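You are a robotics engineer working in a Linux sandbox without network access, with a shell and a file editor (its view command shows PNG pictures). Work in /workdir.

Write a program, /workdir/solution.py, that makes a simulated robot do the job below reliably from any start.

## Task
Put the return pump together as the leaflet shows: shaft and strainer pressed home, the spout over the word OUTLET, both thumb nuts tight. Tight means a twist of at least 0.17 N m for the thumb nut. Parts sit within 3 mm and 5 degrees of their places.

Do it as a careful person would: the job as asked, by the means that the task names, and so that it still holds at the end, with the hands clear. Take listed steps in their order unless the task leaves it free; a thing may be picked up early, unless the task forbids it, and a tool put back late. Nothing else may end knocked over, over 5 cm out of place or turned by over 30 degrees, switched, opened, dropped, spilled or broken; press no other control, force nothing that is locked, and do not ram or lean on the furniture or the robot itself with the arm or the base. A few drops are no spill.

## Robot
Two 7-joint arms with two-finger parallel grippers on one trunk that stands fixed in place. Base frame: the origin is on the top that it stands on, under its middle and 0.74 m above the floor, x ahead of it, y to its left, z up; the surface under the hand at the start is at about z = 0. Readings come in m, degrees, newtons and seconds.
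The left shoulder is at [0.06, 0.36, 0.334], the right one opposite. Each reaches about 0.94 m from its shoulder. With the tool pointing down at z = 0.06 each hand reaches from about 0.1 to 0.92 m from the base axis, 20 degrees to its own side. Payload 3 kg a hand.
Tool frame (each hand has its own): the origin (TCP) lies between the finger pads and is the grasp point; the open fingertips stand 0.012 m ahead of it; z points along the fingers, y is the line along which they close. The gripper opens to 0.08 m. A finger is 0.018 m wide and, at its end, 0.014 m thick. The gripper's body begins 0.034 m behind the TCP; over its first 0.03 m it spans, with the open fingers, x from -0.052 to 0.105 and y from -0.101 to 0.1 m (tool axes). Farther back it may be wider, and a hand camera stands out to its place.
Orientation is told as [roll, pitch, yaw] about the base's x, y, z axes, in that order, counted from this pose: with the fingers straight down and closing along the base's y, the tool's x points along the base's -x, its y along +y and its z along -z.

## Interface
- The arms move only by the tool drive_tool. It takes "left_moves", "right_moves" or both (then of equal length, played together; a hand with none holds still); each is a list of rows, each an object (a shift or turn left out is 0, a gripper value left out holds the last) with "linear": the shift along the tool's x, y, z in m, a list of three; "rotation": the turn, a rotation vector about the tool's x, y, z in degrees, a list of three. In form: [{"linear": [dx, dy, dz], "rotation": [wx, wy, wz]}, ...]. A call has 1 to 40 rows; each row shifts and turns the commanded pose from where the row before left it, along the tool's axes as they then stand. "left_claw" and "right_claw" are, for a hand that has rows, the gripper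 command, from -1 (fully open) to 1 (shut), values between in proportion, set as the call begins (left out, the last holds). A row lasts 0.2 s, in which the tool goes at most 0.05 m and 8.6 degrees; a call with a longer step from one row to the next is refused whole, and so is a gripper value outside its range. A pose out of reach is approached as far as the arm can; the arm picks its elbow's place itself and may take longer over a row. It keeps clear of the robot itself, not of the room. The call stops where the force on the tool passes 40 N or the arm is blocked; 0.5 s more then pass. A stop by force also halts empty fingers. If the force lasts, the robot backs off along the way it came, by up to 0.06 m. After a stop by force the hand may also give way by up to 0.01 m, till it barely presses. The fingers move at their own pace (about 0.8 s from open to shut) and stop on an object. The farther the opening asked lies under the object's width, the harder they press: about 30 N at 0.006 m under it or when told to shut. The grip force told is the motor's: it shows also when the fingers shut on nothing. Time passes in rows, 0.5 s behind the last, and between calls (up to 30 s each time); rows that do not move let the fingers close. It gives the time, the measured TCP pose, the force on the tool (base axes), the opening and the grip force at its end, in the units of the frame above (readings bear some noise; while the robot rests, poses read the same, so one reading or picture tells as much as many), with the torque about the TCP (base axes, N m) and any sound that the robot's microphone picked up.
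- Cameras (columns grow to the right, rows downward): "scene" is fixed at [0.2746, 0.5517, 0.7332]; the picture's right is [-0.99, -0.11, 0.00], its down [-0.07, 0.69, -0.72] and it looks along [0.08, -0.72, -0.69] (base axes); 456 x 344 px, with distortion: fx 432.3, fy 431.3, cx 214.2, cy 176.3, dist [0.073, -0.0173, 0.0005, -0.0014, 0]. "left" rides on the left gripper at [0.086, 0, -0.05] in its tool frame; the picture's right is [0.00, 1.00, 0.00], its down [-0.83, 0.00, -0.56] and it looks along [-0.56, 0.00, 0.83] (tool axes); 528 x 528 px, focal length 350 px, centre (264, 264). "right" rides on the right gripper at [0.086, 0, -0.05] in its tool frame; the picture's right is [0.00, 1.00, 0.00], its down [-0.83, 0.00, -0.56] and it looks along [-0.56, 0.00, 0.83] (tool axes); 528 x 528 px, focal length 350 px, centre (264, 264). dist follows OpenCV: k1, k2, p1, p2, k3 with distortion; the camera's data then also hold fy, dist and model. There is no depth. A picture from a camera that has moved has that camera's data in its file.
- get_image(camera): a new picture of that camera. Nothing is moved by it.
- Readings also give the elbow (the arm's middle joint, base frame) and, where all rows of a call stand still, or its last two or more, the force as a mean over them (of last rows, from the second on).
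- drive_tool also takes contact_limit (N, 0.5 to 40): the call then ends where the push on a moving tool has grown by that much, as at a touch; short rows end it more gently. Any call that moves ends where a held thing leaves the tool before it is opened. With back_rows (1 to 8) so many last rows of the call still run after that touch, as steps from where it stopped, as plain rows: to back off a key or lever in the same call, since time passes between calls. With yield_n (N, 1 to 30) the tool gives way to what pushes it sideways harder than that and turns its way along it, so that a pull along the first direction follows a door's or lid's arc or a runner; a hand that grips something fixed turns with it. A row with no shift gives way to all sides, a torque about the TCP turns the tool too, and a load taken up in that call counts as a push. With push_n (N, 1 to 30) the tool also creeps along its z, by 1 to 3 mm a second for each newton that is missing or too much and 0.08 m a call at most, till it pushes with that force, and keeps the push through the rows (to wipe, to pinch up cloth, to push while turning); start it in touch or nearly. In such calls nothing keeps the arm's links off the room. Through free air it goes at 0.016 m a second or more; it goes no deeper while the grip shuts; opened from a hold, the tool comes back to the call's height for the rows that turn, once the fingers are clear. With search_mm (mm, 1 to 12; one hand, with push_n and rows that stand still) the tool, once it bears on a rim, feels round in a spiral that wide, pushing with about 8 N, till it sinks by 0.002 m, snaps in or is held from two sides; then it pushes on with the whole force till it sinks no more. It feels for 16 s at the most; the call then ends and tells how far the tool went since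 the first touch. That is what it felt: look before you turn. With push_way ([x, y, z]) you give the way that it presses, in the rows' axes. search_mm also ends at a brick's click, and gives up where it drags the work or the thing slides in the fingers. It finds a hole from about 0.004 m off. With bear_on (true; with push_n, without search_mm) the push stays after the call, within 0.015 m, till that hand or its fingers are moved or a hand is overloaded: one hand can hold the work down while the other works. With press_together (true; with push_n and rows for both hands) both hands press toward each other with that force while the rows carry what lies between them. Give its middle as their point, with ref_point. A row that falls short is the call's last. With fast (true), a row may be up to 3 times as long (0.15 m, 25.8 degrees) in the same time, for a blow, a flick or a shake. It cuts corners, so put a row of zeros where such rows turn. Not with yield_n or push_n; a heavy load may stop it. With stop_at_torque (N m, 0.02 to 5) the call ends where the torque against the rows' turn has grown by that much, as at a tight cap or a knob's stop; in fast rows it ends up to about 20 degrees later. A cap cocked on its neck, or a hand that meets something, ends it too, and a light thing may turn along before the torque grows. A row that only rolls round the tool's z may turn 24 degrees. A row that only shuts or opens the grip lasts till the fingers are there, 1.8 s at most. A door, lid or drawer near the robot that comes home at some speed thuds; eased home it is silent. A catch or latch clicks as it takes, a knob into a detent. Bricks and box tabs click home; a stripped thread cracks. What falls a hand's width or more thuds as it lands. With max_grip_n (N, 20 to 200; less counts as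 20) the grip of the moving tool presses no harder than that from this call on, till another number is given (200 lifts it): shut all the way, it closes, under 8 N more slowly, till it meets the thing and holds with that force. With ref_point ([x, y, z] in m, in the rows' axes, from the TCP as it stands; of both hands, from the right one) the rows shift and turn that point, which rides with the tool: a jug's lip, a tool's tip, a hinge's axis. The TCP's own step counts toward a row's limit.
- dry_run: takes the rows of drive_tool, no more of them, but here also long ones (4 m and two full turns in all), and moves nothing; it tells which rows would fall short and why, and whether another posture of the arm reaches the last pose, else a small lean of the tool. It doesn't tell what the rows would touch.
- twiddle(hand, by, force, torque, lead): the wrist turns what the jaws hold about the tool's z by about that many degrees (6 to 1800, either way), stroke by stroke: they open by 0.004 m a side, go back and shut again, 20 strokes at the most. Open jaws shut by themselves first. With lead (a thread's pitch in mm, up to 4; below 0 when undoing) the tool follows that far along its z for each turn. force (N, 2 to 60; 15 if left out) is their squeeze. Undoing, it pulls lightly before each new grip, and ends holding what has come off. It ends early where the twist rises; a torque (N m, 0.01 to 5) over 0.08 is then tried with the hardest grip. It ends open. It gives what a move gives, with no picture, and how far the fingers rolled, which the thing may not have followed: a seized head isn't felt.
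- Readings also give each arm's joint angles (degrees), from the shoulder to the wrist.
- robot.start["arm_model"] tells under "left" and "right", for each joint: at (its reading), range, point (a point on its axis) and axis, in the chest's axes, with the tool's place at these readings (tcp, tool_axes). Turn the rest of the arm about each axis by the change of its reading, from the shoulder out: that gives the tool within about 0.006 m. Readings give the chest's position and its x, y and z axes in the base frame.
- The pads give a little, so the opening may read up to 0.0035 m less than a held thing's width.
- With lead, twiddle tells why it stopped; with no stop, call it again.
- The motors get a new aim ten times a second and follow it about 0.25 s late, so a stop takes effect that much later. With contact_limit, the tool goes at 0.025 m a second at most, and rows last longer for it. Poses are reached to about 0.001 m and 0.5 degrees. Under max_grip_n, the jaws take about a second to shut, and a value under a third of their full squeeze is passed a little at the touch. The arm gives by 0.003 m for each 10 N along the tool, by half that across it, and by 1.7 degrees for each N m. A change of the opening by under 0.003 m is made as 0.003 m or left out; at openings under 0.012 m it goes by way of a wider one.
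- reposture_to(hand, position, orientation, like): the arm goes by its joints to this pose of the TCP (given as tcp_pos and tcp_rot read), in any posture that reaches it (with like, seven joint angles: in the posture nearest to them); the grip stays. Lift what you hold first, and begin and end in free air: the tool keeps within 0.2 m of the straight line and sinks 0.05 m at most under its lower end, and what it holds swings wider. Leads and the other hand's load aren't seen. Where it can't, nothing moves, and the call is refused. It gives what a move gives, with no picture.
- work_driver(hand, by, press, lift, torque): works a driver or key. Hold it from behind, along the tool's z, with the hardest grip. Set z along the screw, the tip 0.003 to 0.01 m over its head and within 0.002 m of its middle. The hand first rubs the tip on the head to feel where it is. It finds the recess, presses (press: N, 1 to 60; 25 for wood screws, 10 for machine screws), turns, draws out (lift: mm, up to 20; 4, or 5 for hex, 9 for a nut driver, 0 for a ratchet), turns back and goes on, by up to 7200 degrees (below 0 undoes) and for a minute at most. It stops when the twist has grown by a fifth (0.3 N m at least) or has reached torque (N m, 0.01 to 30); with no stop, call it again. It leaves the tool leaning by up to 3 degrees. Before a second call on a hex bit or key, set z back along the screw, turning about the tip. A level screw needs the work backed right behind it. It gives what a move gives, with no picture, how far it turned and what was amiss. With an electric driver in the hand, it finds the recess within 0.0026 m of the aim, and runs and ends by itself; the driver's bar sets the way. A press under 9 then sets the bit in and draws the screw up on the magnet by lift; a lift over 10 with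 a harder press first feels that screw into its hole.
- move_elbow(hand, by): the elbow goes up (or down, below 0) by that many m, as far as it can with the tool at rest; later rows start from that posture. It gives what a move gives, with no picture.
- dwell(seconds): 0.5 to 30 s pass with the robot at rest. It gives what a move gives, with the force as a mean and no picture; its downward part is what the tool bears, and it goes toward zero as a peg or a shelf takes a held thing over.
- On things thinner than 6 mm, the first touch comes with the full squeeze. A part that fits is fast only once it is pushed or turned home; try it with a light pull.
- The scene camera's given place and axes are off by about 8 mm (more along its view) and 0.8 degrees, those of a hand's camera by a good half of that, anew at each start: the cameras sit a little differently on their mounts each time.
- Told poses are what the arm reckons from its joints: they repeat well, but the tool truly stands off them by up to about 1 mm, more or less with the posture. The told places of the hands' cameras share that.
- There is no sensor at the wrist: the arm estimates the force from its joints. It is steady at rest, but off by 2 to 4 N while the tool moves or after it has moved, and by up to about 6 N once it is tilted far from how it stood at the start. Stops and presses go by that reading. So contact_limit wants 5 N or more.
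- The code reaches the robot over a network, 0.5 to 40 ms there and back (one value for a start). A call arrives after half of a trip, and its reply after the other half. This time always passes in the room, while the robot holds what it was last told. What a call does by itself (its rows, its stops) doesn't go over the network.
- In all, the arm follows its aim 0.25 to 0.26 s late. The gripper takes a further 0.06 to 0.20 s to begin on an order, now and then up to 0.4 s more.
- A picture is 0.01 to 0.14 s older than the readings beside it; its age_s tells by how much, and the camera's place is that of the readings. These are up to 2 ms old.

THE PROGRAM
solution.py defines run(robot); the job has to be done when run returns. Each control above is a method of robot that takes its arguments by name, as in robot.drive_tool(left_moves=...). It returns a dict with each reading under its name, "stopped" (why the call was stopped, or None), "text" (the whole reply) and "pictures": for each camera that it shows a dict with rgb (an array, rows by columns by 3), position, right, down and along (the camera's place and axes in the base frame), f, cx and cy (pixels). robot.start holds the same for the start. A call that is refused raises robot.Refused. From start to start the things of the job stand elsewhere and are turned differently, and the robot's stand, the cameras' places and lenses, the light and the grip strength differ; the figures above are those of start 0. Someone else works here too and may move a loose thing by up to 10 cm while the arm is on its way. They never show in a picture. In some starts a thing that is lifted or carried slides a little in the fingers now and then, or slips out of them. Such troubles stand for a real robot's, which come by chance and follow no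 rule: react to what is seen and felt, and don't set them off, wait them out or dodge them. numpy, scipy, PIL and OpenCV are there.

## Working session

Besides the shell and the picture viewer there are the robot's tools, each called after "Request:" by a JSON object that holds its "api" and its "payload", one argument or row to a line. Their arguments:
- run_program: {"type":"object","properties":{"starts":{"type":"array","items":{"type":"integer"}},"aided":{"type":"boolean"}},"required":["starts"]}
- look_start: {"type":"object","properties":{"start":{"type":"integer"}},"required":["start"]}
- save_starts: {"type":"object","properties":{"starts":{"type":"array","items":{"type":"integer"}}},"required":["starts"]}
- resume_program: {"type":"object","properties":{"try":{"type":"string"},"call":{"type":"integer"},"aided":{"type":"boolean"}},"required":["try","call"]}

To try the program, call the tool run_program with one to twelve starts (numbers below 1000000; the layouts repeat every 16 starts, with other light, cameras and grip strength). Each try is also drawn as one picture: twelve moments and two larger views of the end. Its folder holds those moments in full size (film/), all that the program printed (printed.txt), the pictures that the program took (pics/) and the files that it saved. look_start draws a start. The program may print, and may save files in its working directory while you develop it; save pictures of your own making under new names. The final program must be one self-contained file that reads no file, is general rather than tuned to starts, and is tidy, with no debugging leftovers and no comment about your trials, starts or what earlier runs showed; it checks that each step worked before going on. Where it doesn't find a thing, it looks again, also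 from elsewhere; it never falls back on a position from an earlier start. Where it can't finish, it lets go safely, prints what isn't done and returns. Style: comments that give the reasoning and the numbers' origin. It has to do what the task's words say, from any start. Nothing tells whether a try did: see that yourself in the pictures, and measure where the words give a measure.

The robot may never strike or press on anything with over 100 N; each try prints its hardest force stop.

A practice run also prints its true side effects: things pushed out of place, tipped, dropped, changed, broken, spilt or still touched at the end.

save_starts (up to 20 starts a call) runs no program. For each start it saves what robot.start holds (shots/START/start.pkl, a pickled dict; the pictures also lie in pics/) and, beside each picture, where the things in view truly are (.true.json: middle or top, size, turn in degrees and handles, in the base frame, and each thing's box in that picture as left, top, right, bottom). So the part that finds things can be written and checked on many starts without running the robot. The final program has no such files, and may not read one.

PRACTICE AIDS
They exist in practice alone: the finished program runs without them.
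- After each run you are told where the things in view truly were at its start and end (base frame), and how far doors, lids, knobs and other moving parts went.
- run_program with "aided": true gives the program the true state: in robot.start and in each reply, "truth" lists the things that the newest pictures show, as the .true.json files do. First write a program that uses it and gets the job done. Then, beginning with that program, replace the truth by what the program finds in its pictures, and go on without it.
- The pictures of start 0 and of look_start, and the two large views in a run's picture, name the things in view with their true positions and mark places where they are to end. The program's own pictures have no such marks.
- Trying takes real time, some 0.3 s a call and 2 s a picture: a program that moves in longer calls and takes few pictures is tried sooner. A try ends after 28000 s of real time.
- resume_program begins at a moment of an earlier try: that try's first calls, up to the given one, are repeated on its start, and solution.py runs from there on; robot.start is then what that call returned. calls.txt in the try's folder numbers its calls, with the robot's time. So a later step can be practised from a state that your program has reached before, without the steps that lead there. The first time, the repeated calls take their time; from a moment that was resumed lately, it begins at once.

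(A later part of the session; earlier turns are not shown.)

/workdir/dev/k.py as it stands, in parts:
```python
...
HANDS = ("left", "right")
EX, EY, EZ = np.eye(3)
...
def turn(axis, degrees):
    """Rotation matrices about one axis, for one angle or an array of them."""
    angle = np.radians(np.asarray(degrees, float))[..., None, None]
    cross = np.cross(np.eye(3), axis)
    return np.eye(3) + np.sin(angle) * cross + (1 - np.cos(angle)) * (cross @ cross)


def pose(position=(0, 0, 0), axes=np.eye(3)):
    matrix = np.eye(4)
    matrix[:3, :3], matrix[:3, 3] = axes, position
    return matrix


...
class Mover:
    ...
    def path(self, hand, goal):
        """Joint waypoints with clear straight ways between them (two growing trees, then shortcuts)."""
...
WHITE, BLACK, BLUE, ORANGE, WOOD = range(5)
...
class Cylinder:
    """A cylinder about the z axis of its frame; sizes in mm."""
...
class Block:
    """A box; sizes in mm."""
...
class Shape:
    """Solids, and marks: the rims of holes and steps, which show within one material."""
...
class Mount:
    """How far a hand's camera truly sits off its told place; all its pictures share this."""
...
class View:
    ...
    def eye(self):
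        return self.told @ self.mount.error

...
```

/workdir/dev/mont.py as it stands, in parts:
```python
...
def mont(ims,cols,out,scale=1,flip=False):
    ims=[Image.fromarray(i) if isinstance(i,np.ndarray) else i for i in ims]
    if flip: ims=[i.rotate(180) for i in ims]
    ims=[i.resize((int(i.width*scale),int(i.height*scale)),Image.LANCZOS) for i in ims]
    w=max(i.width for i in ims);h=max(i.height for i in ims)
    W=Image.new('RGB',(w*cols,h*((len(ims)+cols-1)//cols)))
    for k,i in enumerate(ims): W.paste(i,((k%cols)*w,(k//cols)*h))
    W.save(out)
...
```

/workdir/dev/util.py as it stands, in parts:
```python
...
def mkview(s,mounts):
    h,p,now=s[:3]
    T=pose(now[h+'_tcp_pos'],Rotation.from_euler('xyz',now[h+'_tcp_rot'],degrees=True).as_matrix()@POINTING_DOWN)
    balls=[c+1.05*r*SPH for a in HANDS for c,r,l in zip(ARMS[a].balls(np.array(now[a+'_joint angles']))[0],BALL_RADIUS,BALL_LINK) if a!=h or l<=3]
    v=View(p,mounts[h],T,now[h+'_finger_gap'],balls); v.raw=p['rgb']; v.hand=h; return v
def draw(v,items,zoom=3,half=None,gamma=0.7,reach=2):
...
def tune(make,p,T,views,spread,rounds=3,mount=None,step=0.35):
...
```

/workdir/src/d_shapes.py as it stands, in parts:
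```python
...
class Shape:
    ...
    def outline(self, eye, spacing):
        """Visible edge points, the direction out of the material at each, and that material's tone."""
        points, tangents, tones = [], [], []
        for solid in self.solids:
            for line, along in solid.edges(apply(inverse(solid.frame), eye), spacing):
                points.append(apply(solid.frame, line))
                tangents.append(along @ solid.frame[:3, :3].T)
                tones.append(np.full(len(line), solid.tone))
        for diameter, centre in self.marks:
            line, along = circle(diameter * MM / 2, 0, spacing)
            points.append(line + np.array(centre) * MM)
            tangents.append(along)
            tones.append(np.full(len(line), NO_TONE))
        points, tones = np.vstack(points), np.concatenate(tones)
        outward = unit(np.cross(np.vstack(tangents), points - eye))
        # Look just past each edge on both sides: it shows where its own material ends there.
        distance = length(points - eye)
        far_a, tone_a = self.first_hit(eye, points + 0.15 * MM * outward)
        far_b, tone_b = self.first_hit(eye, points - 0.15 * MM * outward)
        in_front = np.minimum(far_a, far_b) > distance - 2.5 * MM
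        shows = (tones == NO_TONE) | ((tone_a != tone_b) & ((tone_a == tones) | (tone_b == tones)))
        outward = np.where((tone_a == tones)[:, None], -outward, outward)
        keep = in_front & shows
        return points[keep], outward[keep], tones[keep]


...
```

```bash
cd /workdir; cat dev/util.py dev/t1.py dev/ba.py dev/mont.py; cat dev/build.sh
```

```text
import sys,pickle,json,glob,time
from k import *
from mont import mont
np.set_printoptions(suppress=True,linewidth=170)
ST=pickle.load(open('/workdir/shots/0/start.pkl','rb'))
ARMS={h:Arm(h,ST) for h in HANDS}
SPH=unit(np.array([n for n in itertools.product((-1,0,1),repeat=3) if any(n)],float))
def mkview(s,mounts):
    h,p,now=s[:3]
    T=pose(now[h+'_tcp_pos'],Rotation.from_euler('xyz',now[h+'_tcp_rot'],degrees=True).as_matrix()@POINTING_DOWN)
    balls=[c+1.05*r*SPH for a in HANDS for c,r,l in zip(ARMS[a].balls(np.array(now[a+'_joint angles']))[0],BALL_RADIUS,BALL_LINK) if a!=h or l<=3]
    v=View(p,mounts[h],T,now[h+'_finger_gap'],balls); v.raw=p['rgb']; v.hand=h; return v
def draw(v,items,zoom=3,half=None,gamma=0.7,reach=2):
    c=v.project(apply(items[0][1],items[0][0].middle)); pts=v.project(apply(items[0][1],items[0][0].corners))
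    half=half or int(abs(pts-c).max())+8; zoom=zoom if zoom<20 else zoom/(2*half)
    M=np.array([[zoom,0,(half-c[0])*zoom],[0,zoom,(half-c[1])*zoom]]); n=int(2*half*zoom)
    im=cv2.warpAffine((255*(v.raw/255.)**gamma).astype(np.uint8),M,(n,n),flags=cv2.INTER_CUBIC)
    for sh,T in items:
        P,px,N,t=v.outline(sh,T,3.0)
        if not len(P): continue
        o,w=v.edges_near(px,N,t,reach)
        for p,a,b in zip(px@M[:,:2].T+M[:,2],o,w):
            cv2.circle(im,(int(p[0]*16),int(p[1]*16)),14,(0,255,0) if b>0.12 and abs(a)<0.7 else (255,0,0),-1,cv2.LINE_AA,4)
    return im
def plane(v,o,ex,ey,xr,yr,ppm=6,gamma=0.55,grid=10):
    import vz
    class C: pass
    c=C(); c.proj=v.project; c.rgb=v.raw
    return vz.plane(c,o,ex,ey,xr,yr,ppm,gamma,grid)
def cost(sh,T,views,blockers=()):
    tot=n=0
    for v in views:
        if not hasattr(v,'m'): v.m=v.free(blockers,0.3)
        P,px,N,t=v.outline(sh,T,2.5); s=v.sample(v.m,px)>0.99
        if s.sum()<5: continue
        o,w=v.edges_near(px[s],N[s],t[s],2); tot+=(w*np.exp(-0.5*(o/0.6)**2)).sum(); n+=w.sum()
    return -tot/n
def tune(make,p,T,views,spread,rounds=3,mount=None,step=0.35):
    p=dict(p)
    for r in range(rounds):
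        for v in views:
            if not hasattr(v,'told0'): v.told0=v.told.copy()
            v.told=v.told0.copy()
        T,s=fit(make(p),T,views,spread,mount=mount)
        for v in views:
            U,_=fit(make(p),T,[v],[.0006]*3+[0,0,0],reaches=(3,2,2)); v.told=shifted(v.told,(T-U)[:3,3])
        for k in p:
            d=np.array([-2,-1,0,1,2])*step; c=[cost(make({**p,k:p[k]+x}),T,views) for x in d]
            a=np.polyfit(d,c,2); p[k]=round(float(p[k]+(np.clip(-a[1]/2/a[0],d[0],d[-1]) if a[0]>0 else d[np.argmin(c)])),2)
        print(round(s,3),round(cost(make(p),T,views),3),p,(T[:3,3]*1000).round(2),rotvec(T[:3,:3]).round(2))
    return p,T
import sys; sys.path.insert(0,'dev')
from util import *
S=pickle.load(open('runs/008_start0/shots.pkl','rb')); M={h:Mount() for h in HANDS}
M['left'].error=np.load('dev/E0_left.npy'); M['left'].known=True
V=[mkview(s,M) for s in S]
ims=[]
def cover(p): return Shape(Cylinder(BLUE,p['d'],0,p['h']),Cylinder(BLUE,p['di'],20,p['hi']),Block(BLUE,(p['l'],p['w']),p['e0'],p['e1']),
  Cylinder(BLUE,p['ds'],20,p['ls'],(0,0,p['zs']),turn(EX,90)),marks=[(p['dh'],(s*46,0,p['e1'])) for s in (1,-1)]+[(p['dm'],(0,0,p['hi']))])
p=dict(d=55,h=25,di=26,hi=42,l=114,w=20,e0=0.5,e1=4,ds=17.5,ls=62,zs=13,dh=8,dm=20)
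T=pose(np.array([0.15,-0.19,0])+turn(EZ,61)@[-0.0065,0.022,0],turn(EZ,61)); VC=V[14:24]
p,T=tune(cover,p,T,VC,[.003,.003,0,0,0,2],5); ims+=[draw(VC[i],[(cover(p),T)],450) for i in (0,6,8)]
def imp(p): return Shape(Cylinder(BLACK,p['dm'],0,p['z0']),Cylinder(WHITE,p['d'],p['z0'],p['z1']),Cylinder(WHITE,p['d'],p['z2'],p['z3']),Cylinder(WHITE,p['dh'],p['z1'],p['z4']),marks=[(p['de'],(0,0,p['z3'])),(p['db'],(0,0,p['z4']))])
p=dict(dm=25,z0=43,z1=45,d=36,z2=60,z3=62,dh=12,z4=66,de=20,db=6.5)
VC=V[24:37]; p,T=tune(imp,p,pose((0.295,0.044,0)),VC,[.003,.003,0,0,0,0],5); ims+=[draw(VC[i],[(imp(p),T)],450) for i in (0,3,7)]
def hol(p): return Shape(Block(WOOD,(p['l'],p['w']),0,p['z']),Torus(ORANGE,p['D'],p['t'],p['rz']),Cylinder(WHITE,p['sd'],20,p['sz'],(p['sx'],0,0)),Cylinder(WOOD,p['bd'],5,p['bz'],(p['sx'],0,0)))
def hol2(p):
    s=hol(p); s.solids[1].frame=s.solids[1].frame@pose((p['rx']*MM,0,0)); return s
p=dict(l=170,w=80,z=10,D=53,t=4,rz=21,rx=35,sd=6,sz=92,sx=-58,bd=22,bz=28)
VC=V[37:41]+[V[14],V[17],V[21]]; p,T=tune(hol2,p,pose((0.135,0.11,0),turn(EZ,-74)),VC,[.003,.003,0,0,0,2],4); ims+=[draw(VC[i],[(hol2(p),T)],450) for i in (0,2)]
def nut(p): return Shape(Cylinder(WHITE,p['ds'],0,24),Cylinder(WHITE,p['d'],p['z0'],p['z1']),Cylinder(WHITE,p['d2'],p['z2'],p['z3']))
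p=dict(ds=14,d=25,z0=24,z1=34.5,d2=20,z2=22,z3=36.5)
R=turn(EZ,62)@turn(EY,-90); VC=V[41:44]+[V[19],V[23]]
p,T=tune(nut,p,pose(np.array([0.285,-0.353,0.0125])-R@EZ*0.018,R),VC,[.003,.003,0.0003,0,0,2],4); ims+=[draw(VC[i],[(nut(p),T)],450) for i in (0,1)]
def st(p): return Shape(Cylinder(BLACK,p['d'],0,p['h']))
p=dict(d=36,h=44); R=turn(EZ,138)@turn(EY,90); VC=V[44:45]+[V[43]]
p,T=tune(st,p,pose(np.array([0.447,-0.345,0.018])-R@EZ*0.022,R),VC,[.003,.003,0.0003,0,0,2],3); ims+=[draw(VC[0],[(st(p),T)],450),plane(VC[0],T[:3,3]+EZ*0.015,T[:3,2],T[:3,1],(-10,55),(-30,30),7,0.4)]
mont(ims,4,'pics/m.png')
import numpy as np,cv2,pickle,sys
from scipy.spatial.transform import Rotation as Rot
from scipy.optimize import least_squares
def camRt(p): return np.c_[p['right'],p['down'],p['along']],np.array(p['position'])
def feats(p):
    g=cv2.cvtColor(p['rgb'],cv2.COLOR_RGB2GRAY)
    g=(255*(g/255.)**0.6).astype(np.uint8)
    m=np.full(g.shape,255,np.uint8); m[360:,:140]=0; m[360:,390:]=0
    k,d=cv2.SIFT_create(contrastThreshold=0.02,enable_precise_upscale=True).detectAndCompute(g,m)
    return np.array([q.pt for q in k]),d
def rays(p,uv,x):
    R,t=camRt(p); R2=R@Rot.from_rotvec(x[3:6]).as_matrix(); t2=t+R@x[:3]
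    f=p['f']*(1+x[6]); d=np.c_[(uv[:,0]+0.5-p['cx'])/f,(uv[:,1]+0.5-p['cy'])/f,np.ones(len(uv))]
    d=d@R2.T
    return t2,d/np.linalg.norm(d,axis=1)[:,None]
def pair_res(pa,pb,ua,ub,x):
    ta,da=rays(pa,ua,x);tb,db=rays(pb,ub,x)
    n=np.cross(da,db);nn=np.linalg.norm(n,axis=1)
    gap=n@(tb-ta)/nn
    sa=np.einsum('ij,ij->i',np.cross(tb-ta,db),n)/nn**2; sb=np.einsum('ij,ij->i',np.cross(tb-ta,da),n)/nn**2
    return gap*350/np.hypot(sa,sb),ta+da*sa[:,None],sa,sb
def calib(P,fitf=False):
    F=[feats(p) for p in P]; M=[]
    for i in range(len(P)):
        for j in range(i):
            mm=cv2.BFMatcher().knnMatch(F[i][1],F[j][1],k=2)
            g=[(a.queryIdx,a.trainIdx) for a,b in mm if a.distance<0.7*b.distance]
            if not g: continue
            g=np.array(g);ua=F[i][0][g[:,0]];ub=F[j][0][g[:,1]]
            r,X,sa,sb=pair_res(P[i],P[j],ua,ub,np.zeros(7))
            ok=(abs(r)<14)&(sa>0.05)&(sb>0.05)&(X[:,2]>-0.03)&(X[:,2]<0.3)&(sa<0.8)
            if ok.sum()>=3: M.append((i,j,ua[ok],ub[ok]))
    def res(x): return np.concatenate([pair_res(P[i],P[j],a,b,x)[0] for i,j,a,b in M]+[x[:3]/0.01,x[3:6]/0.02,[x[6]*(10 if fitf else 1e5)]])
    x=np.zeros(7)
    for s in (3,1,0.5):
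        o=least_squares(res,x,loss='cauchy',f_scale=s,x_scale=[.001]*7);x=o.x
    r=res(x); print(len(r),'med',np.median(abs(r)),np.round(x[:3]*1000,2),np.round(np.degrees(x[3:6]),3),x[6], 'sd',np.round(np.sqrt(np.diag(np.linalg.inv(o.jac.T@o.jac)))*0.5*1000,2))
    return x,M
if __name__=='__main__':
    S=pickle.load(open('runs/003_start0/shots.pkl','rb'))
    for h in ('left','right'):
        P=[s[2] for s in S if s[1]==h][:14 if h=='left' else 6]
        x,M=calib(P,True); x,M=calib(P); np.save(f'dev/x0_{h}.npy',x)
        print([(i,j,len(a),round(np.median(pair_res(P[i],P[j],a,b,x)[0]),2)) for i,j,a,b in M if len(a)>12])
    for s in S[:4]:
        p=s[2]; print(p['position'],p['along'],p['age_s'])
import sys,pickle,numpy as np
from PIL import Image
def mont(ims,cols,out,scale=1,flip=False):
    ims=[Image.fromarray(i) if isinstance(i,np.ndarray) else i for i in ims]
    if flip: ims=[i.rotate(180) for i in ims]
    ims=[i.resize((int(i.width*scale),int(i.height*scale)),Image.LANCZOS) for i in ims]
    w=max(i.width for i in ims);h=max(i.height for i in ims)
    W=Image.new('RGB',(w*cols,h*((len(ims)+cols-1)//cols)))
    for k,i in enumerate(ims): W.paste(i,((k%cols)*w,(k//cols)*h))
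    W.save(out)
if __name__=='__main__':
    S=pickle.load(open(sys.argv[1]+'/shots.pkl','rb'))
    idx=eval(sys.argv[2]); 
    mont([S[i][2]['rgb'] for i in idx],int(sys.argv[3]),'/workdir/pics/m.png',float(sys.argv[4]),len(sys.argv)>5)
cd /workdir; cat src/[a-y]_*.py > dev/k.py; cat src/*.py > solution.py
```

View /workdir/start0/pics/000_scene.png

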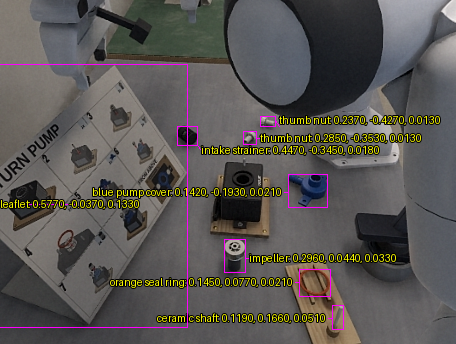

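```bash
cd /workdir; cat shots/0/pics/000_scene.true.json | head -150; cat dev/truth.py; cat dev/vz.py; ls runs; nproc; free -g
```

```text
{"time_s": 0.0, "things": [{"name": "impeller", "centre": [0.296, 0.044, 0.033], "size": [0.038, 0.036, 0.066], "yaw": -42.0, "tilt": 0, "foot_top_z": [0.0, 0.066], "box": [224, 239, 245, 272]}, {"name": "orange seal ring", "centre": [0.145, 0.077, 0.021], "size": [0.057, 0.057, 0.004], "yaw": -74.0, "tilt": 0, "foot_top_z": [0.019, 0.023], "box": [299, 269, 330, 296]}, {"name": "blue pump cover", "centre": [0.142, -0.193, 0.021], "size": [0.114, 0.09, 0.042], "yaw": 61.0, "tilt": 0, "foot_top_z": [0.0, 0.042], "box": [288, 174, 327, 207]}, {"name": "ceramic shaft", "centre": [0.119, 0.166, 0.051], "size": [0.006, 0.006, 0.082], "yaw": -74.0, "tilt": 0, "foot_top_z": [0.01, 0.092], "box": [332, 305, 343, 329]}, {"name": "thumb nut", "centre": [0.285, -0.353, 0.013], "size": [0.025, 0.025, 0.036], "yaw": 62.0, "tilt": 90, "foot_top_z": [0.0, 0.025], "box": [243, 131, 256, 144]}, {"name": "thumb nut", "centre": [0.237, -0.427, 0.013], "size": [0.025, 0.025, 0.036], "yaw": 158.0, "tilt": 90, "foot_top_z": [0.0, 0.025], "box": [260, 116, 275, 126]}, {"name": "intake strainer", "centre": [0.447, -0.345, 0.018], "size": [0.036, 0.036, 0.044], "yaw": 138.0, "tilt": 90, "foot_top_z": [0.0, 0.036], "box": [177, 126, 197, 145]}, {"name": "leaflet", "centre": [0.577, -0.037, 0.133], "size": [0.42, 0.193, 0.265], "yaw": -106.0, "tilt": 0, "foot_top_z": [0.0, 0.265], "box": [-33, 64, 187, 327]}]}CAMERA_ON_TOOL = pose((0.086, 0, -0.05), np.array([[0, 1, 0], [-0.8263, 0, -0.5633], [-0.5633, 0, 0.8263]]).T)
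def viewpoint(target,dist,az,el):
    along=turn(EZ,az)@turn(EY,el)@EX; right=turn(EZ,az)@EY
    return pose(np.array(target)-dist*along,np.c_[right,np.cross(along,right),along])@inverse(CAMERA_ON_TOOL)
import numpy as np,cv2,pickle,sys
from scipy.spatial.transform import Rotation as Rot
from mont import mont
class Cam:
    def __init__(s,p,x):
        R=np.c_[p['right'],p['down'],p['along']];u,_,v=np.linalg.svd(R);R=u@v
        s.t=np.array(p['position'])+R@x[:3]; s.R=R@Rot.from_rotvec(x[3:6]).as_matrix(); s.f=p['f']; s.c=np.array([p['cx'],p['cy']])-0.5; s.rgb=p['rgb']
    def proj(s,X):
        q=(np.asarray(X)-s.t)@s.R; return q[...,:2]/q[...,2:]*s.f+s.c
def plane(c,o,ex,ey,xr,yr,ppm=6,gamma=0.55,grid=10):
    xs=np.arange(xr[0],xr[1],1/ppm);ys=np.arange(yr[1],yr[0],-1/ppm)
    X=np.array(o)+xs[None,:,None]*np.array(ex)/1000+ys[:,None,None]*np.array(ey)/1000
    uv=c.proj(X).astype(np.float32)
    im=cv2.remap(c.rgb,uv[...,0],uv[...,1],cv2.INTER_CUBIC)
    im=(255*(im/255.)**gamma).astype(np.uint8).copy()
    for x in range(int(np.ceil(xr[0]/grid))*grid,xr[1],grid):
        px=int(round((x-xr[0])*ppm)); cv2.putText(im,str(x),(px+2,12),0,0.4,(255,255,0))
        for y in range(int(np.ceil(yr[0]/grid))*grid,yr[1],grid):
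            py=int(round((yr[1]-y)*ppm)); cv2.drawMarker(im,(px,py),(0,255,0),cv2.MARKER_CROSS,7); cv2.putText(im,str(y),(2,py-2),0,0.4,(255,255,0))
    return im
002_start0
003_start0
004_start0
005_start0
006_start1
006_start2
006_start3
007_start10
007_start11
007_start12
007_start13
007_start14
007_start15
007_start4
007_start5
007_start6
007_start7
007_start8
007_start9
008_start0
2
               total        used        free      shared  buff/cache   available
Mem:               3           0           3           0           0           3
Swap:              0           0           0
```

```bash
cd /workdir; sed -i 's/in_front = np.minimum(far_a, far_b) > distance - 2.5 \* MM/in_front = np.maximum(far_a, far_b) > distance - 1.0 * MM/' src/d_shapes.py; bash dev/build.sh; time python dev/t1.py
```

```text
0.593 -0.593 {'d': 54.83, 'h': 24.3, 'di': 26.36, 'hi': 42.7, 'l': 113.92, 'w': 20.13, 'e0': 0.48, 'e1': 4.15, 'ds': 16.98, 'ls': 61.3, 'zs': 12.3, 'dh': 7.3, 'dm': 19.68} [ 127.73 -184.62   -0.  ] [-0.    0.   60.92]
0.643 -0.631 {'d': 54.26, 'h': 23.74, 'di': 25.66, 'hi': 42.83, 'l': 113.82, 'w': 20.1, 'e0': 0.48, 'e1': 4.32, 'ds': 16.73, 'ls': 61.31, 'zs': 11.6, 'dh': 7.32, 'dm': 19.47} [ 127.78 -184.57   -0.  ] [-0.    0.   60.91]
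0.652 -0.681 {'d': 53.56, 'h': 24.0, 'di': 24.96, 'hi': 43.1, 'l': 113.76, 'w': 19.99, 'e0': 0.4, 'e1': 4.4, 'ds': 16.47, 'ls': 61.22, 'zs': 11.5, 'dh': 7.32, 'dm': 18.77} [ 127.74 -184.59   -0.  ] [-0.   0.  60.9]
0.646 -0.712 {'d': 52.86, 'h': 24.65, 'di': 24.71, 'hi': 43.22, 'l': 113.71, 'w': 19.88, 'e0': 0.28, 'e1': 4.44, 'ds': 16.44, 'ls': 61.18, 'zs': 11.38, 'dh': 7.34, 'dm': 18.6} [ 127.73 -184.64   -0.  ] [-0.    0.   60.89]
0.641 -0.724 {'d': 52.3, 'h': 24.78, 'di': 24.58, 'hi': 43.3, 'l': 113.67, 'w': 19.81, 'e0': 0.22, 'e1': 4.47, 'ds': 16.63, 'ls': 61.14, 'zs': 11.32, 'dh': 7.34, 'dm': 18.54} [ 127.73 -184.63   -0.  ] [-0.    0.   60.88]
0.573 -0.609 {'dm': 24.93, 'z0': 43.24, 'z1': 45.54, 'd': 35.83, 'z2': 59.82, 'z3': 61.3, 'dh': 11.3, 'z4': 65.3, 'de': 19.59, 'db': 6.59} [296.04  43.76  -0.  ] [ 0.  0. -0.]
0.568 -0.633 {'dm': 24.88, 'z0': 43.18, 'z1': 46.24, 'd': 35.3, 'z2': 59.36, 'z3': 61.18, 'dh': 12.0, 'z4': 65.41, 'de': 19.43, 'db': 6.62} [296.02  43.75   0.  ] [ 0.  0. -0.]
0.556 -0.644 {'dm': 24.83, 'z0': 42.95, 'z1': 46.5, 'd': 35.04, 'z2': 59.27, 'z3': 61.28, 'dh': 12.57, 'z4': 65.5, 'de': 19.38, 'db': 6.62} [296.01  43.73   0.  ] [ 0.  0. -0.]
0.546 -0.66 {'dm': 24.82, 'z0': 42.79, 'z1': 47.06, 'd': 34.78, 'z2': 59.55, 'z3': 61.27, 'dh': 13.27, 'z4': 65.46, 'de': 19.3, 'db': 6.62} [296.01  43.74   0.  ] [ 0.  0. -0.]
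0.529 -0.657 {'dm': 24.83, 'z0': 42.65, 'z1': 46.36, 'd': 34.59, 'z2': 59.48, 'z3': 61.24, 'dh': 12.92, 'z4': 65.49, 'de': 19.26, 'db': 6.62} [296.    43.74   0.  ] [ 0.  0. -0.]
0.921 -0.892 {'l': 169.65, 'w': 79.53, 'z': 9.97, 'D': 52.33, 't': 4.38, 'rz': 21.06, 'rx': 35.02, 'sd': 6.05, 'sz': 91.63, 'sx': -57.84, 'bd': 21.3, 'bz': 27.86} [135.25 110.58  -0.  ] [ -0.    -0.   -73.83]
0.939 -0.903 {'l': 169.44, 'w': 79.44, 'z': 9.91, 'D': 52.25, 't': 4.3, 'rz': 21.05, 'rx': 35.02, 'sd': 6.04, 'sz': 91.64, 'sx': -57.72, 'bd': 20.6, 'bz': 28.28} [135.22 110.69  -0.  ] [  0.    -0.   -73.87]
0.939 -0.904 {'l': 169.33, 'w': 79.4, 'z': 9.86, 'D': 52.22, 't': 4.28, 'rz': 21.02, 'rx': 35.02, 'sd': 6.03, 'sz': 91.61, 'sx': -57.66, 'bd': 20.01, 'bz': 28.5} [135.21 110.73  -0.  ] [  0.    -0.   -73.87]
0.942 -0.905 {'l': 169.28, 'w': 79.39, 'z': 9.82, 'D': 52.2, 't': 4.27, 'rz': 20.99, 'rx': 35.02, 'sd': 6.02, 'sz': 91.58, 'sx': -57.65, 'bd': 19.91, 'bz': 28.52} [135.21 110.74  -0.  ] [  0.    -0.   -73.87]
0.87 -0.845 {'ds': 14.06, 'd': 25.37, 'z0': 23.91, 'z1': 34.01, 'd2': 19.77, 'z2': 22.35, 'z3': 36.49} [ 293.19 -336.4    12.34] [ 48.38 -80.25  48.38]
0.889 -0.866 {'ds': 14.09, 'd': 25.66, 'z0': 23.87, 'z1': 33.76, 'd2': 19.39, 'z2': 22.4, 'z3': 36.5} [ 293.15 -336.45   12.25] [ 48.4  -80.24  48.4 ]
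0.889 -0.871 {'ds': 14.1, 'd': 25.75, 'z0': 23.93, 'z1': 33.7, 'd2': 19.43, 'z2': 22.39, 'z3': 36.48} [ 293.15 -336.47   12.19] [ 48.38 -80.25  48.38]
0.876 -0.872 {'ds': 14.09, 'd': 25.81, 'z0': 23.89, 'z1': 33.68, 'd2': 19.49, 'z2': 22.39, 'z3': 36.47} [ 293.15 -336.48   12.15] [ 48.37 -80.26  48.37]
0.92 -0.873 {'d': 35.33, 'h': 43.65} [ 463.07 -359.17   17.91] [-102.81   39.46  102.81]
0.939 -0.898 {'d': 35.45, 'h': 43.4} [ 463.04 -359.14   17.89] [-102.82   39.44  102.82]
0.957 -0.907 {'d': 35.49, 'h': 43.24} [ 462.97 -359.09   17.86] [-102.79   39.48  102.79]
real	0m32.584s
user	0m39.781s
sys	0m0.447s
```

View /workdir/pics/m.png

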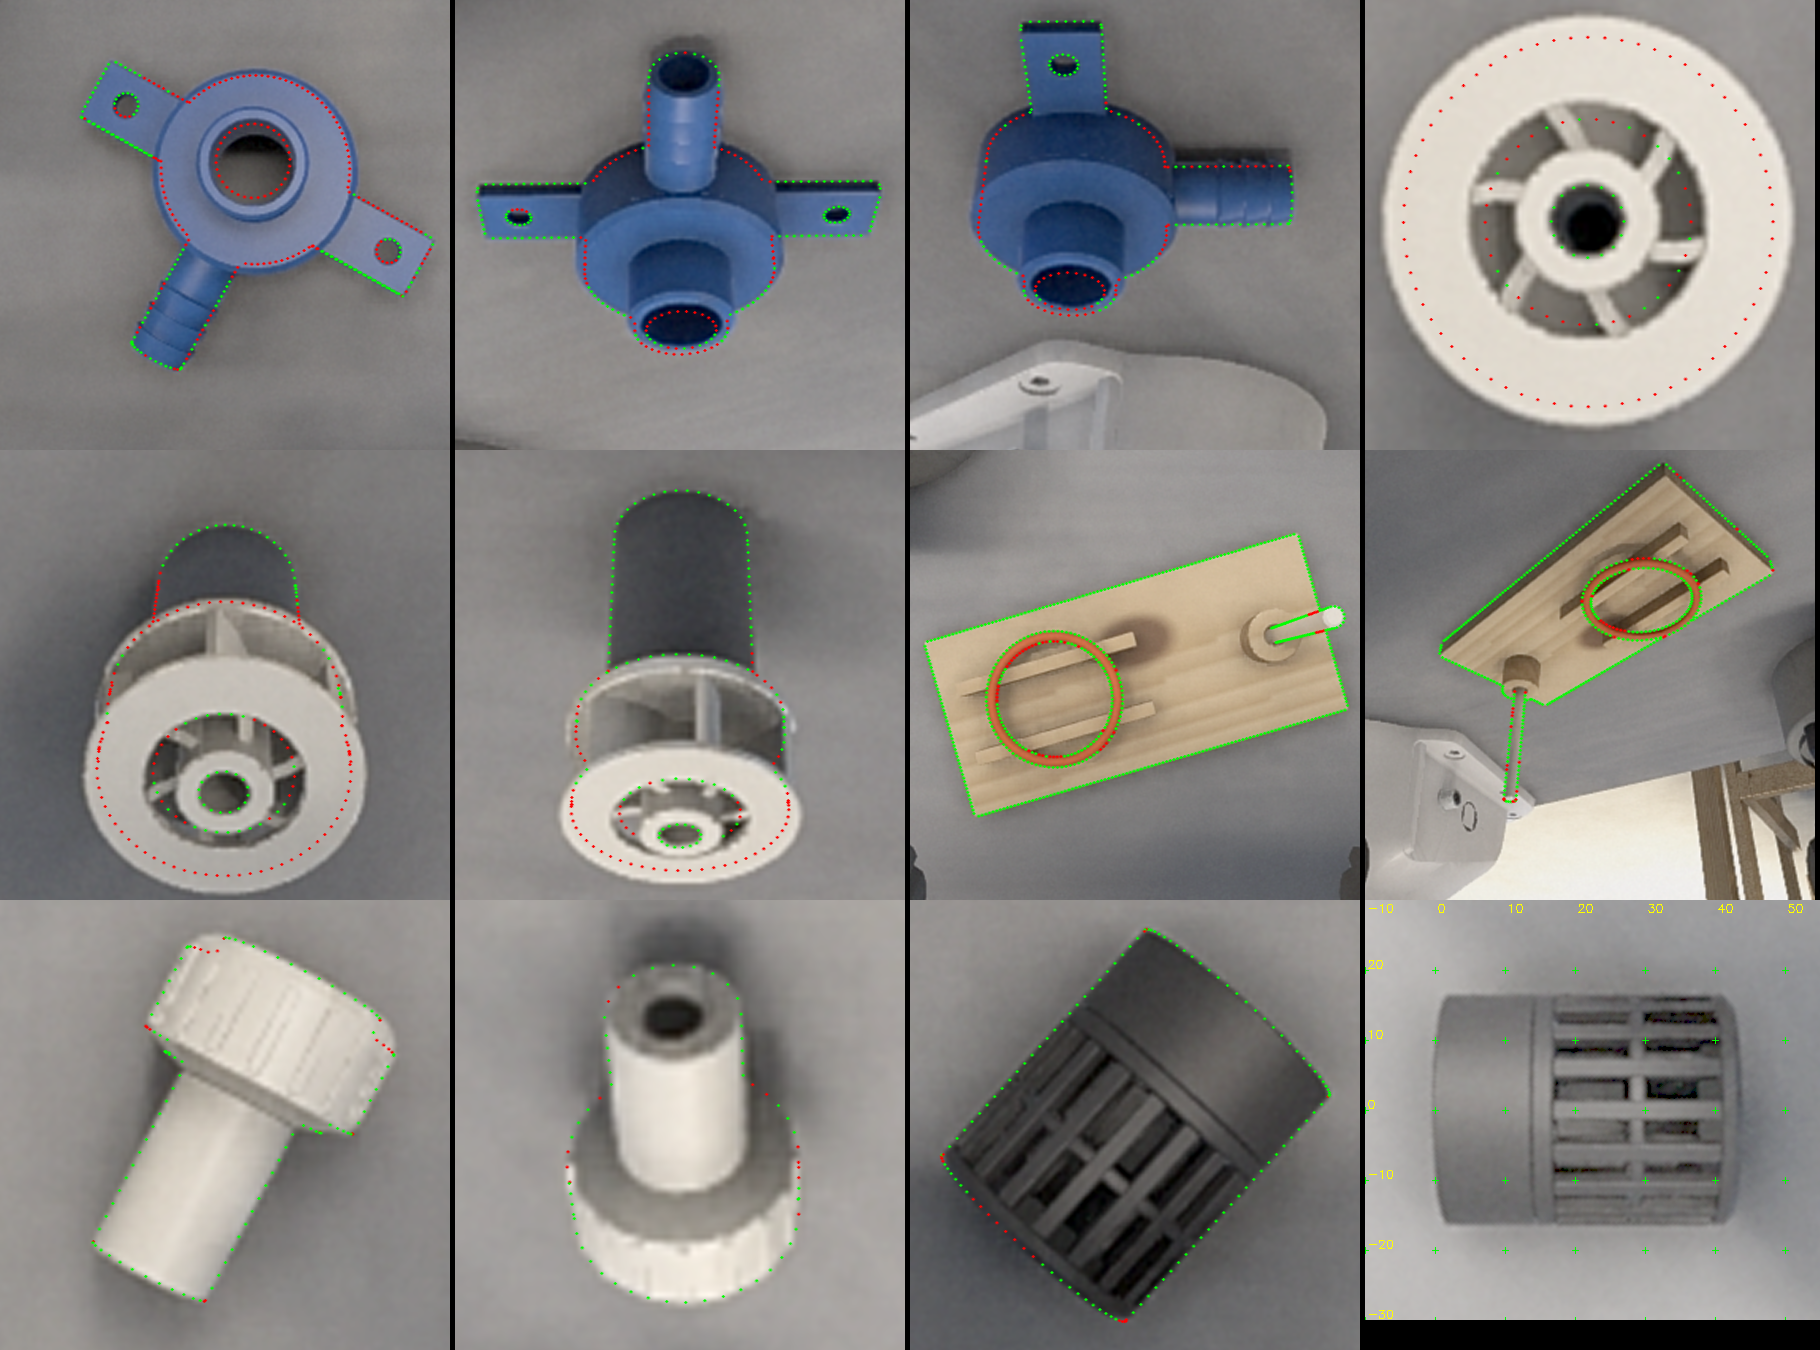

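```bash
cd /workdir; sed -i 's/n+=w.sum()/n+=len(w)/' dev/util.py
cat > dev/t1.py <<'E'
import sys; sys.path.insert(0,'dev')
from util import *
S=pickle.load(open('runs/008_start0/shots.pkl','rb')); M={h:Mount() for h in HANDS}
M['left'].error=np.load('dev/E0_left.npy'); M['left'].known=True
V=[mkview(s,M) for s in S]
ims=[]
def cover(p): return Shape(Cylinder(BLUE,p['d'],0,p['h']),Cylinder(BLUE,p['d']-2.5,20,p['h2']),Cylinder(BLUE,p['di'],20,p['hi0']),Cylinder(BLUE,p['di2'],20,p['hi']),Block(BLUE,(p['l'],p['w']),p['e0'],p['e1']),
  Cylinder(BLUE,p['ds'],20,p['ls'],(0,0,p['zs']),turn(EX,90)),marks=[(p['dh'],(s*46,0,p['e1'])) for s in (1,-1)]+[(p['dm'],(0,0,p['hi']))])
p=dict(d=57.5,h=24,h2=25.5,di=28,hi0=39.5,di2=25,hi=42,l=114,w=20,e0=0.3,e1=4.4,ds=17,ls=61.2,zs=12,dh=7.3,dm=21.5)
T=pose((0.1277,-0.1846,0),turn(EZ,60.9)); VC=V[14:24]
p,T=tune(cover,p,T,VC,[.003,.003,0,0,0,2],4); ims+=[draw(VC[i],[(cover(p),T)],450) for i in (0,6,8,3)]
def imp(p): return Shape(Cylinder(BLACK,p['dm'],0,p['z0']),Cylinder(WHITE,p['d1'],p['z0'],p['z1']),Cylinder(WHITE,p['d'],p['z2'],p['z3']),Cylinder(WHITE,p['dh'],p['z1'],p['z4']),marks=[(p['de'],(0,0,p['z3'])),(p['db'],(0,0,p['z4']))])
p=dict(dm=24.8,z0=43,z1=45,d=38,d1=37,z2=60.5,z3=62,dh=12.5,z4=65.5,de=22,db=6.6)
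VC=V[24:37]; p,T=tune(imp,p,pose((0.296,0.0437,0)),VC,[.003,.003,0,0,0,0],4); ims+=[draw(VC[i],[(imp(p),T)],450) for i in (0,3,7,10)]
mont(ims,4,'pics/m.png')
E
time python dev/t1.py
```

```text
0.812 -0.521 {'d': 57.35, 'h': 23.3, 'h2': 24.8, 'di': 28.7, 'hi0': 40.2, 'di2': 25.35, 'hi': 41.7, 'l': 113.74, 'w': 19.83, 'e0': 0.32, 'e1': 4.65, 'ds': 16.81, 'ls': 61.0, 'zs': 11.3, 'dh': 7.33, 'dm': 21.68} [ 127.74 -184.6    -0.  ] [-0.   -0.   60.91]
0.869 -0.566 {'d': 57.3, 'h': 22.6, 'h2': 24.1, 'di': 28.8, 'hi0': 40.34, 'di2': 26.05, 'hi': 41.7, 'l': 113.59, 'w': 19.7, 'e0': 0.24, 'e1': 4.75, 'ds': 17.42, 'ls': 60.89, 'zs': 10.89, 'dh': 7.32, 'dm': 21.69} [ 127.74 -184.63   -0.  ] [-0.   -0.   60.89]
0.93 -0.587 {'d': 57.34, 'h': 22.34, 'h2': 23.4, 'di': 28.7, 'hi0': 40.16, 'di2': 26.52, 'hi': 41.72, 'l': 113.45, 'w': 19.62, 'e0': 0.19, 'e1': 4.81, 'ds': 17.94, 'ls': 60.77, 'zs': 10.78, 'dh': 7.3, 'dm': 21.69} [ 127.77 -184.62   -0.  ] [-0.   -0.   60.89]
0.946 -0.594 {'d': 57.45, 'h': 22.06, 'h2': 23.18, 'di': 28.78, 'hi0': 40.02, 'di2': 26.58, 'hi': 41.71, 'l': 113.39, 'w': 19.59, 'e0': 0.17, 'e1': 4.82, 'ds': 18.01, 'ls': 60.74, 'zs': 10.77, 'dh': 7.3, 'dm': 21.69} [ 127.77 -184.62   -0.  ] [-0.   -0.   60.89]
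0.791 -0.638 {'dm': 25.22, 'z0': 43.09, 'z1': 45.7, 'd': 38.03, 'd1': 37.23, 'z2': 61.2, 'z3': 62.11, 'dh': 13.2, 'z4': 64.8, 'de': 22.01, 'db': 6.66} [295.94  43.65   0.  ] [ 0. -0.  0.]
0.813 -0.675 {'dm': 25.17, 'z0': 43.39, 'z1': 46.4, 'd': 38.04, 'd1': 37.53, 'z2': 61.9, 'z3': 62.06, 'dh': 13.9, 'z4': 64.79, 'de': 21.98, 'db': 6.66} [295.98  43.6    0.  ] [ 0. -0. -0.]
0.813 -0.684 {'dm': 25.18, 'z0': 43.5, 'z1': 47.1, 'd': 38.08, 'd1': 37.67, 'z2': 61.79, 'z3': 61.96, 'dh': 14.6, 'z4': 64.72, 'de': 21.98, 'db': 6.66} [295.98  43.61   0.  ] [ 0. -0. -0.]
0.782 -0.685 {'dm': 25.21, 'z0': 43.56, 'z1': 47.69, 'd': 38.12, 'd1': 37.77, 'z2': 61.7, 'z3': 61.88, 'dh': 15.3, 'z4': 64.64, 'de': 21.98, 'db': 6.66} [295.99  43.61   0.  ] [ 0. -0. -0.]
real	0m24.943s
user	0m24.762s
sys	0m0.356s
```

View /workdir/pics/m.png

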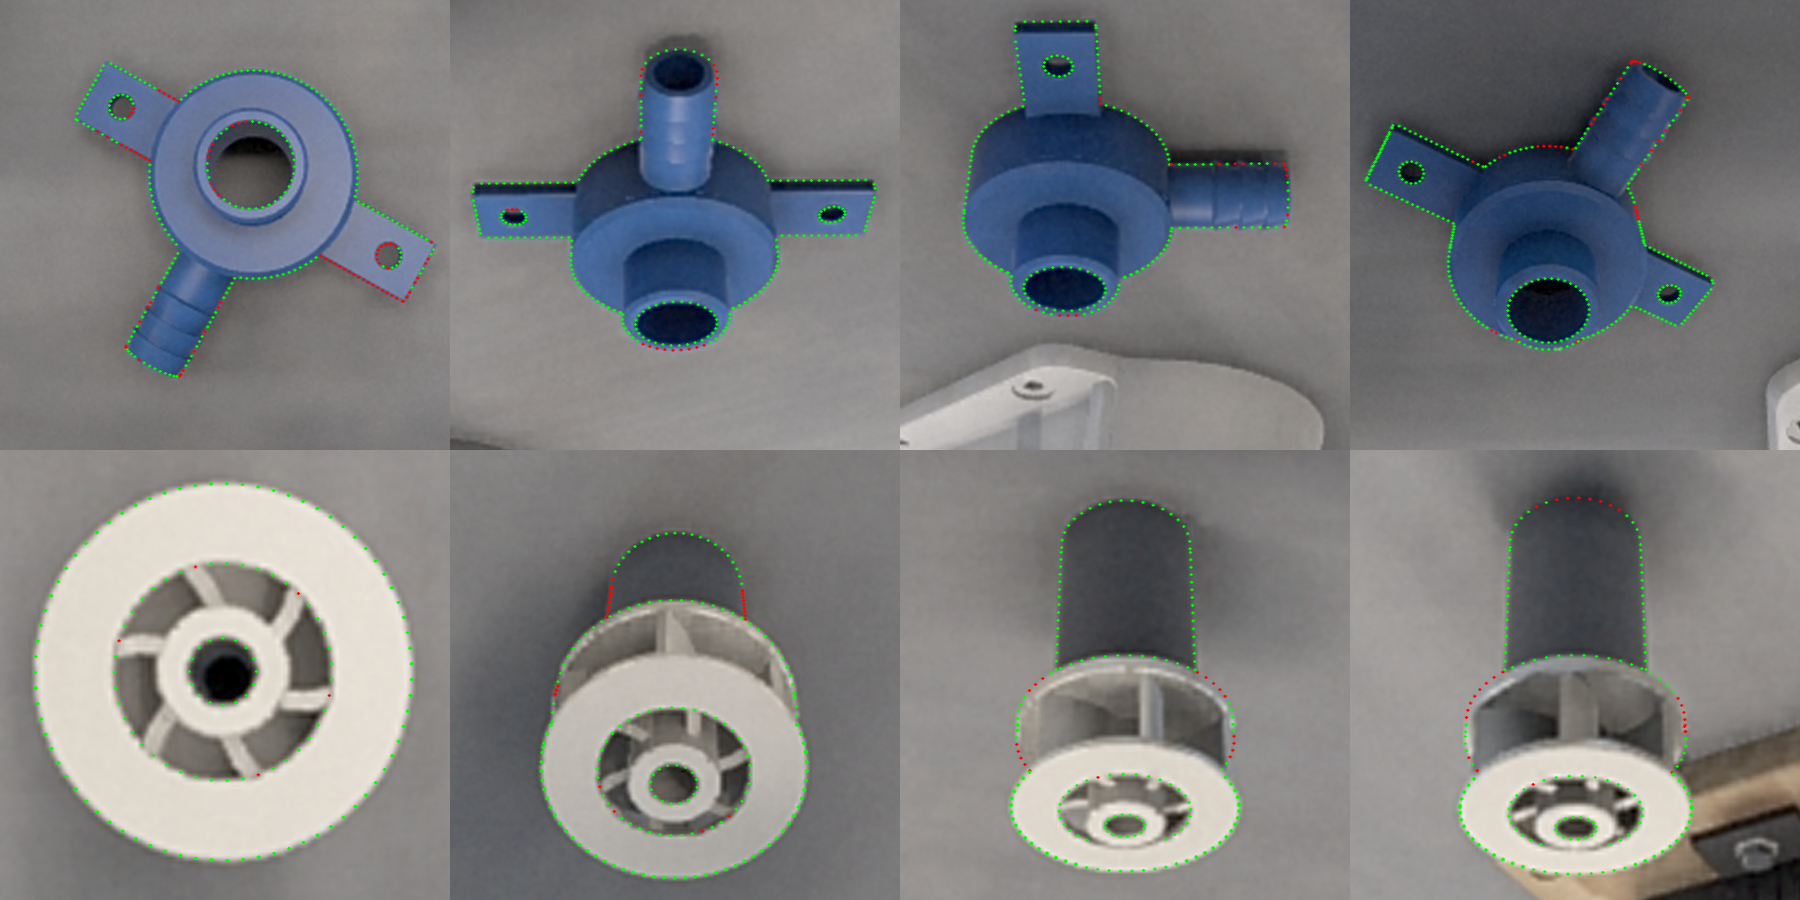

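```bash
cd /workdir
cat > dev/t2.py <<'E'
import sys; sys.path.insert(0,'dev')
from util import *
S=pickle.load(open('runs/008_start0/shots.pkl','rb')); M={h:Mount() for h in HANDS}
M['left'].error=np.load('dev/E0_left.npy'); M['left'].known=True
V=[mkview(s,M) for s in S[:14]]
for i,v in enumerate(V): print(i,S[i][3],v.eye[:3,3].round(3),v.eye[:3,2].round(2))
mont([(255*(V[i].raw/255.)**0.55).astype(np.uint8) for i in (0,1,2,4,7,11)],3,'pics/m.png')
E
python dev/t2.py
```

```text
0 body [ 0.289 -0.118  0.278] [ 0.01  0.   -1.  ]
1 body [ 0.289 -0.121  0.279] [ 0.    0.01 -1.  ]
2 body [ 0.291 -0.121  0.278] [-0.01 -0.   -1.  ]
3 body [ 0.192 -0.119  0.252] [ 0.5  -0.01 -0.87]
4 body [ 0.24  -0.205  0.252] [ 0.26  0.43 -0.86]
5 body [ 0.338 -0.205  0.252] [-0.24  0.44 -0.87]
6 body [ 0.388 -0.12   0.253] [-0.5   0.   -0.87]
7 body [ 0.34  -0.034  0.252] [-0.26 -0.43 -0.87]
8 body [ 0.241 -0.034  0.253] [ 0.25 -0.43 -0.87]
9 body [ 0.093 -0.172  0.239] [ 0.76  0.19 -0.61]
10 body [ 0.187 -0.296  0.24 ] [ 0.41  0.68 -0.61]
11 body [0.393 0.056 0.239] [-0.4  -0.68 -0.61]
12 body [0.238 0.077 0.239] [ 0.2  -0.77 -0.61]
13 body [ 0.114 -0.018  0.24 ] [ 0.68 -0.4  -0.61]
```

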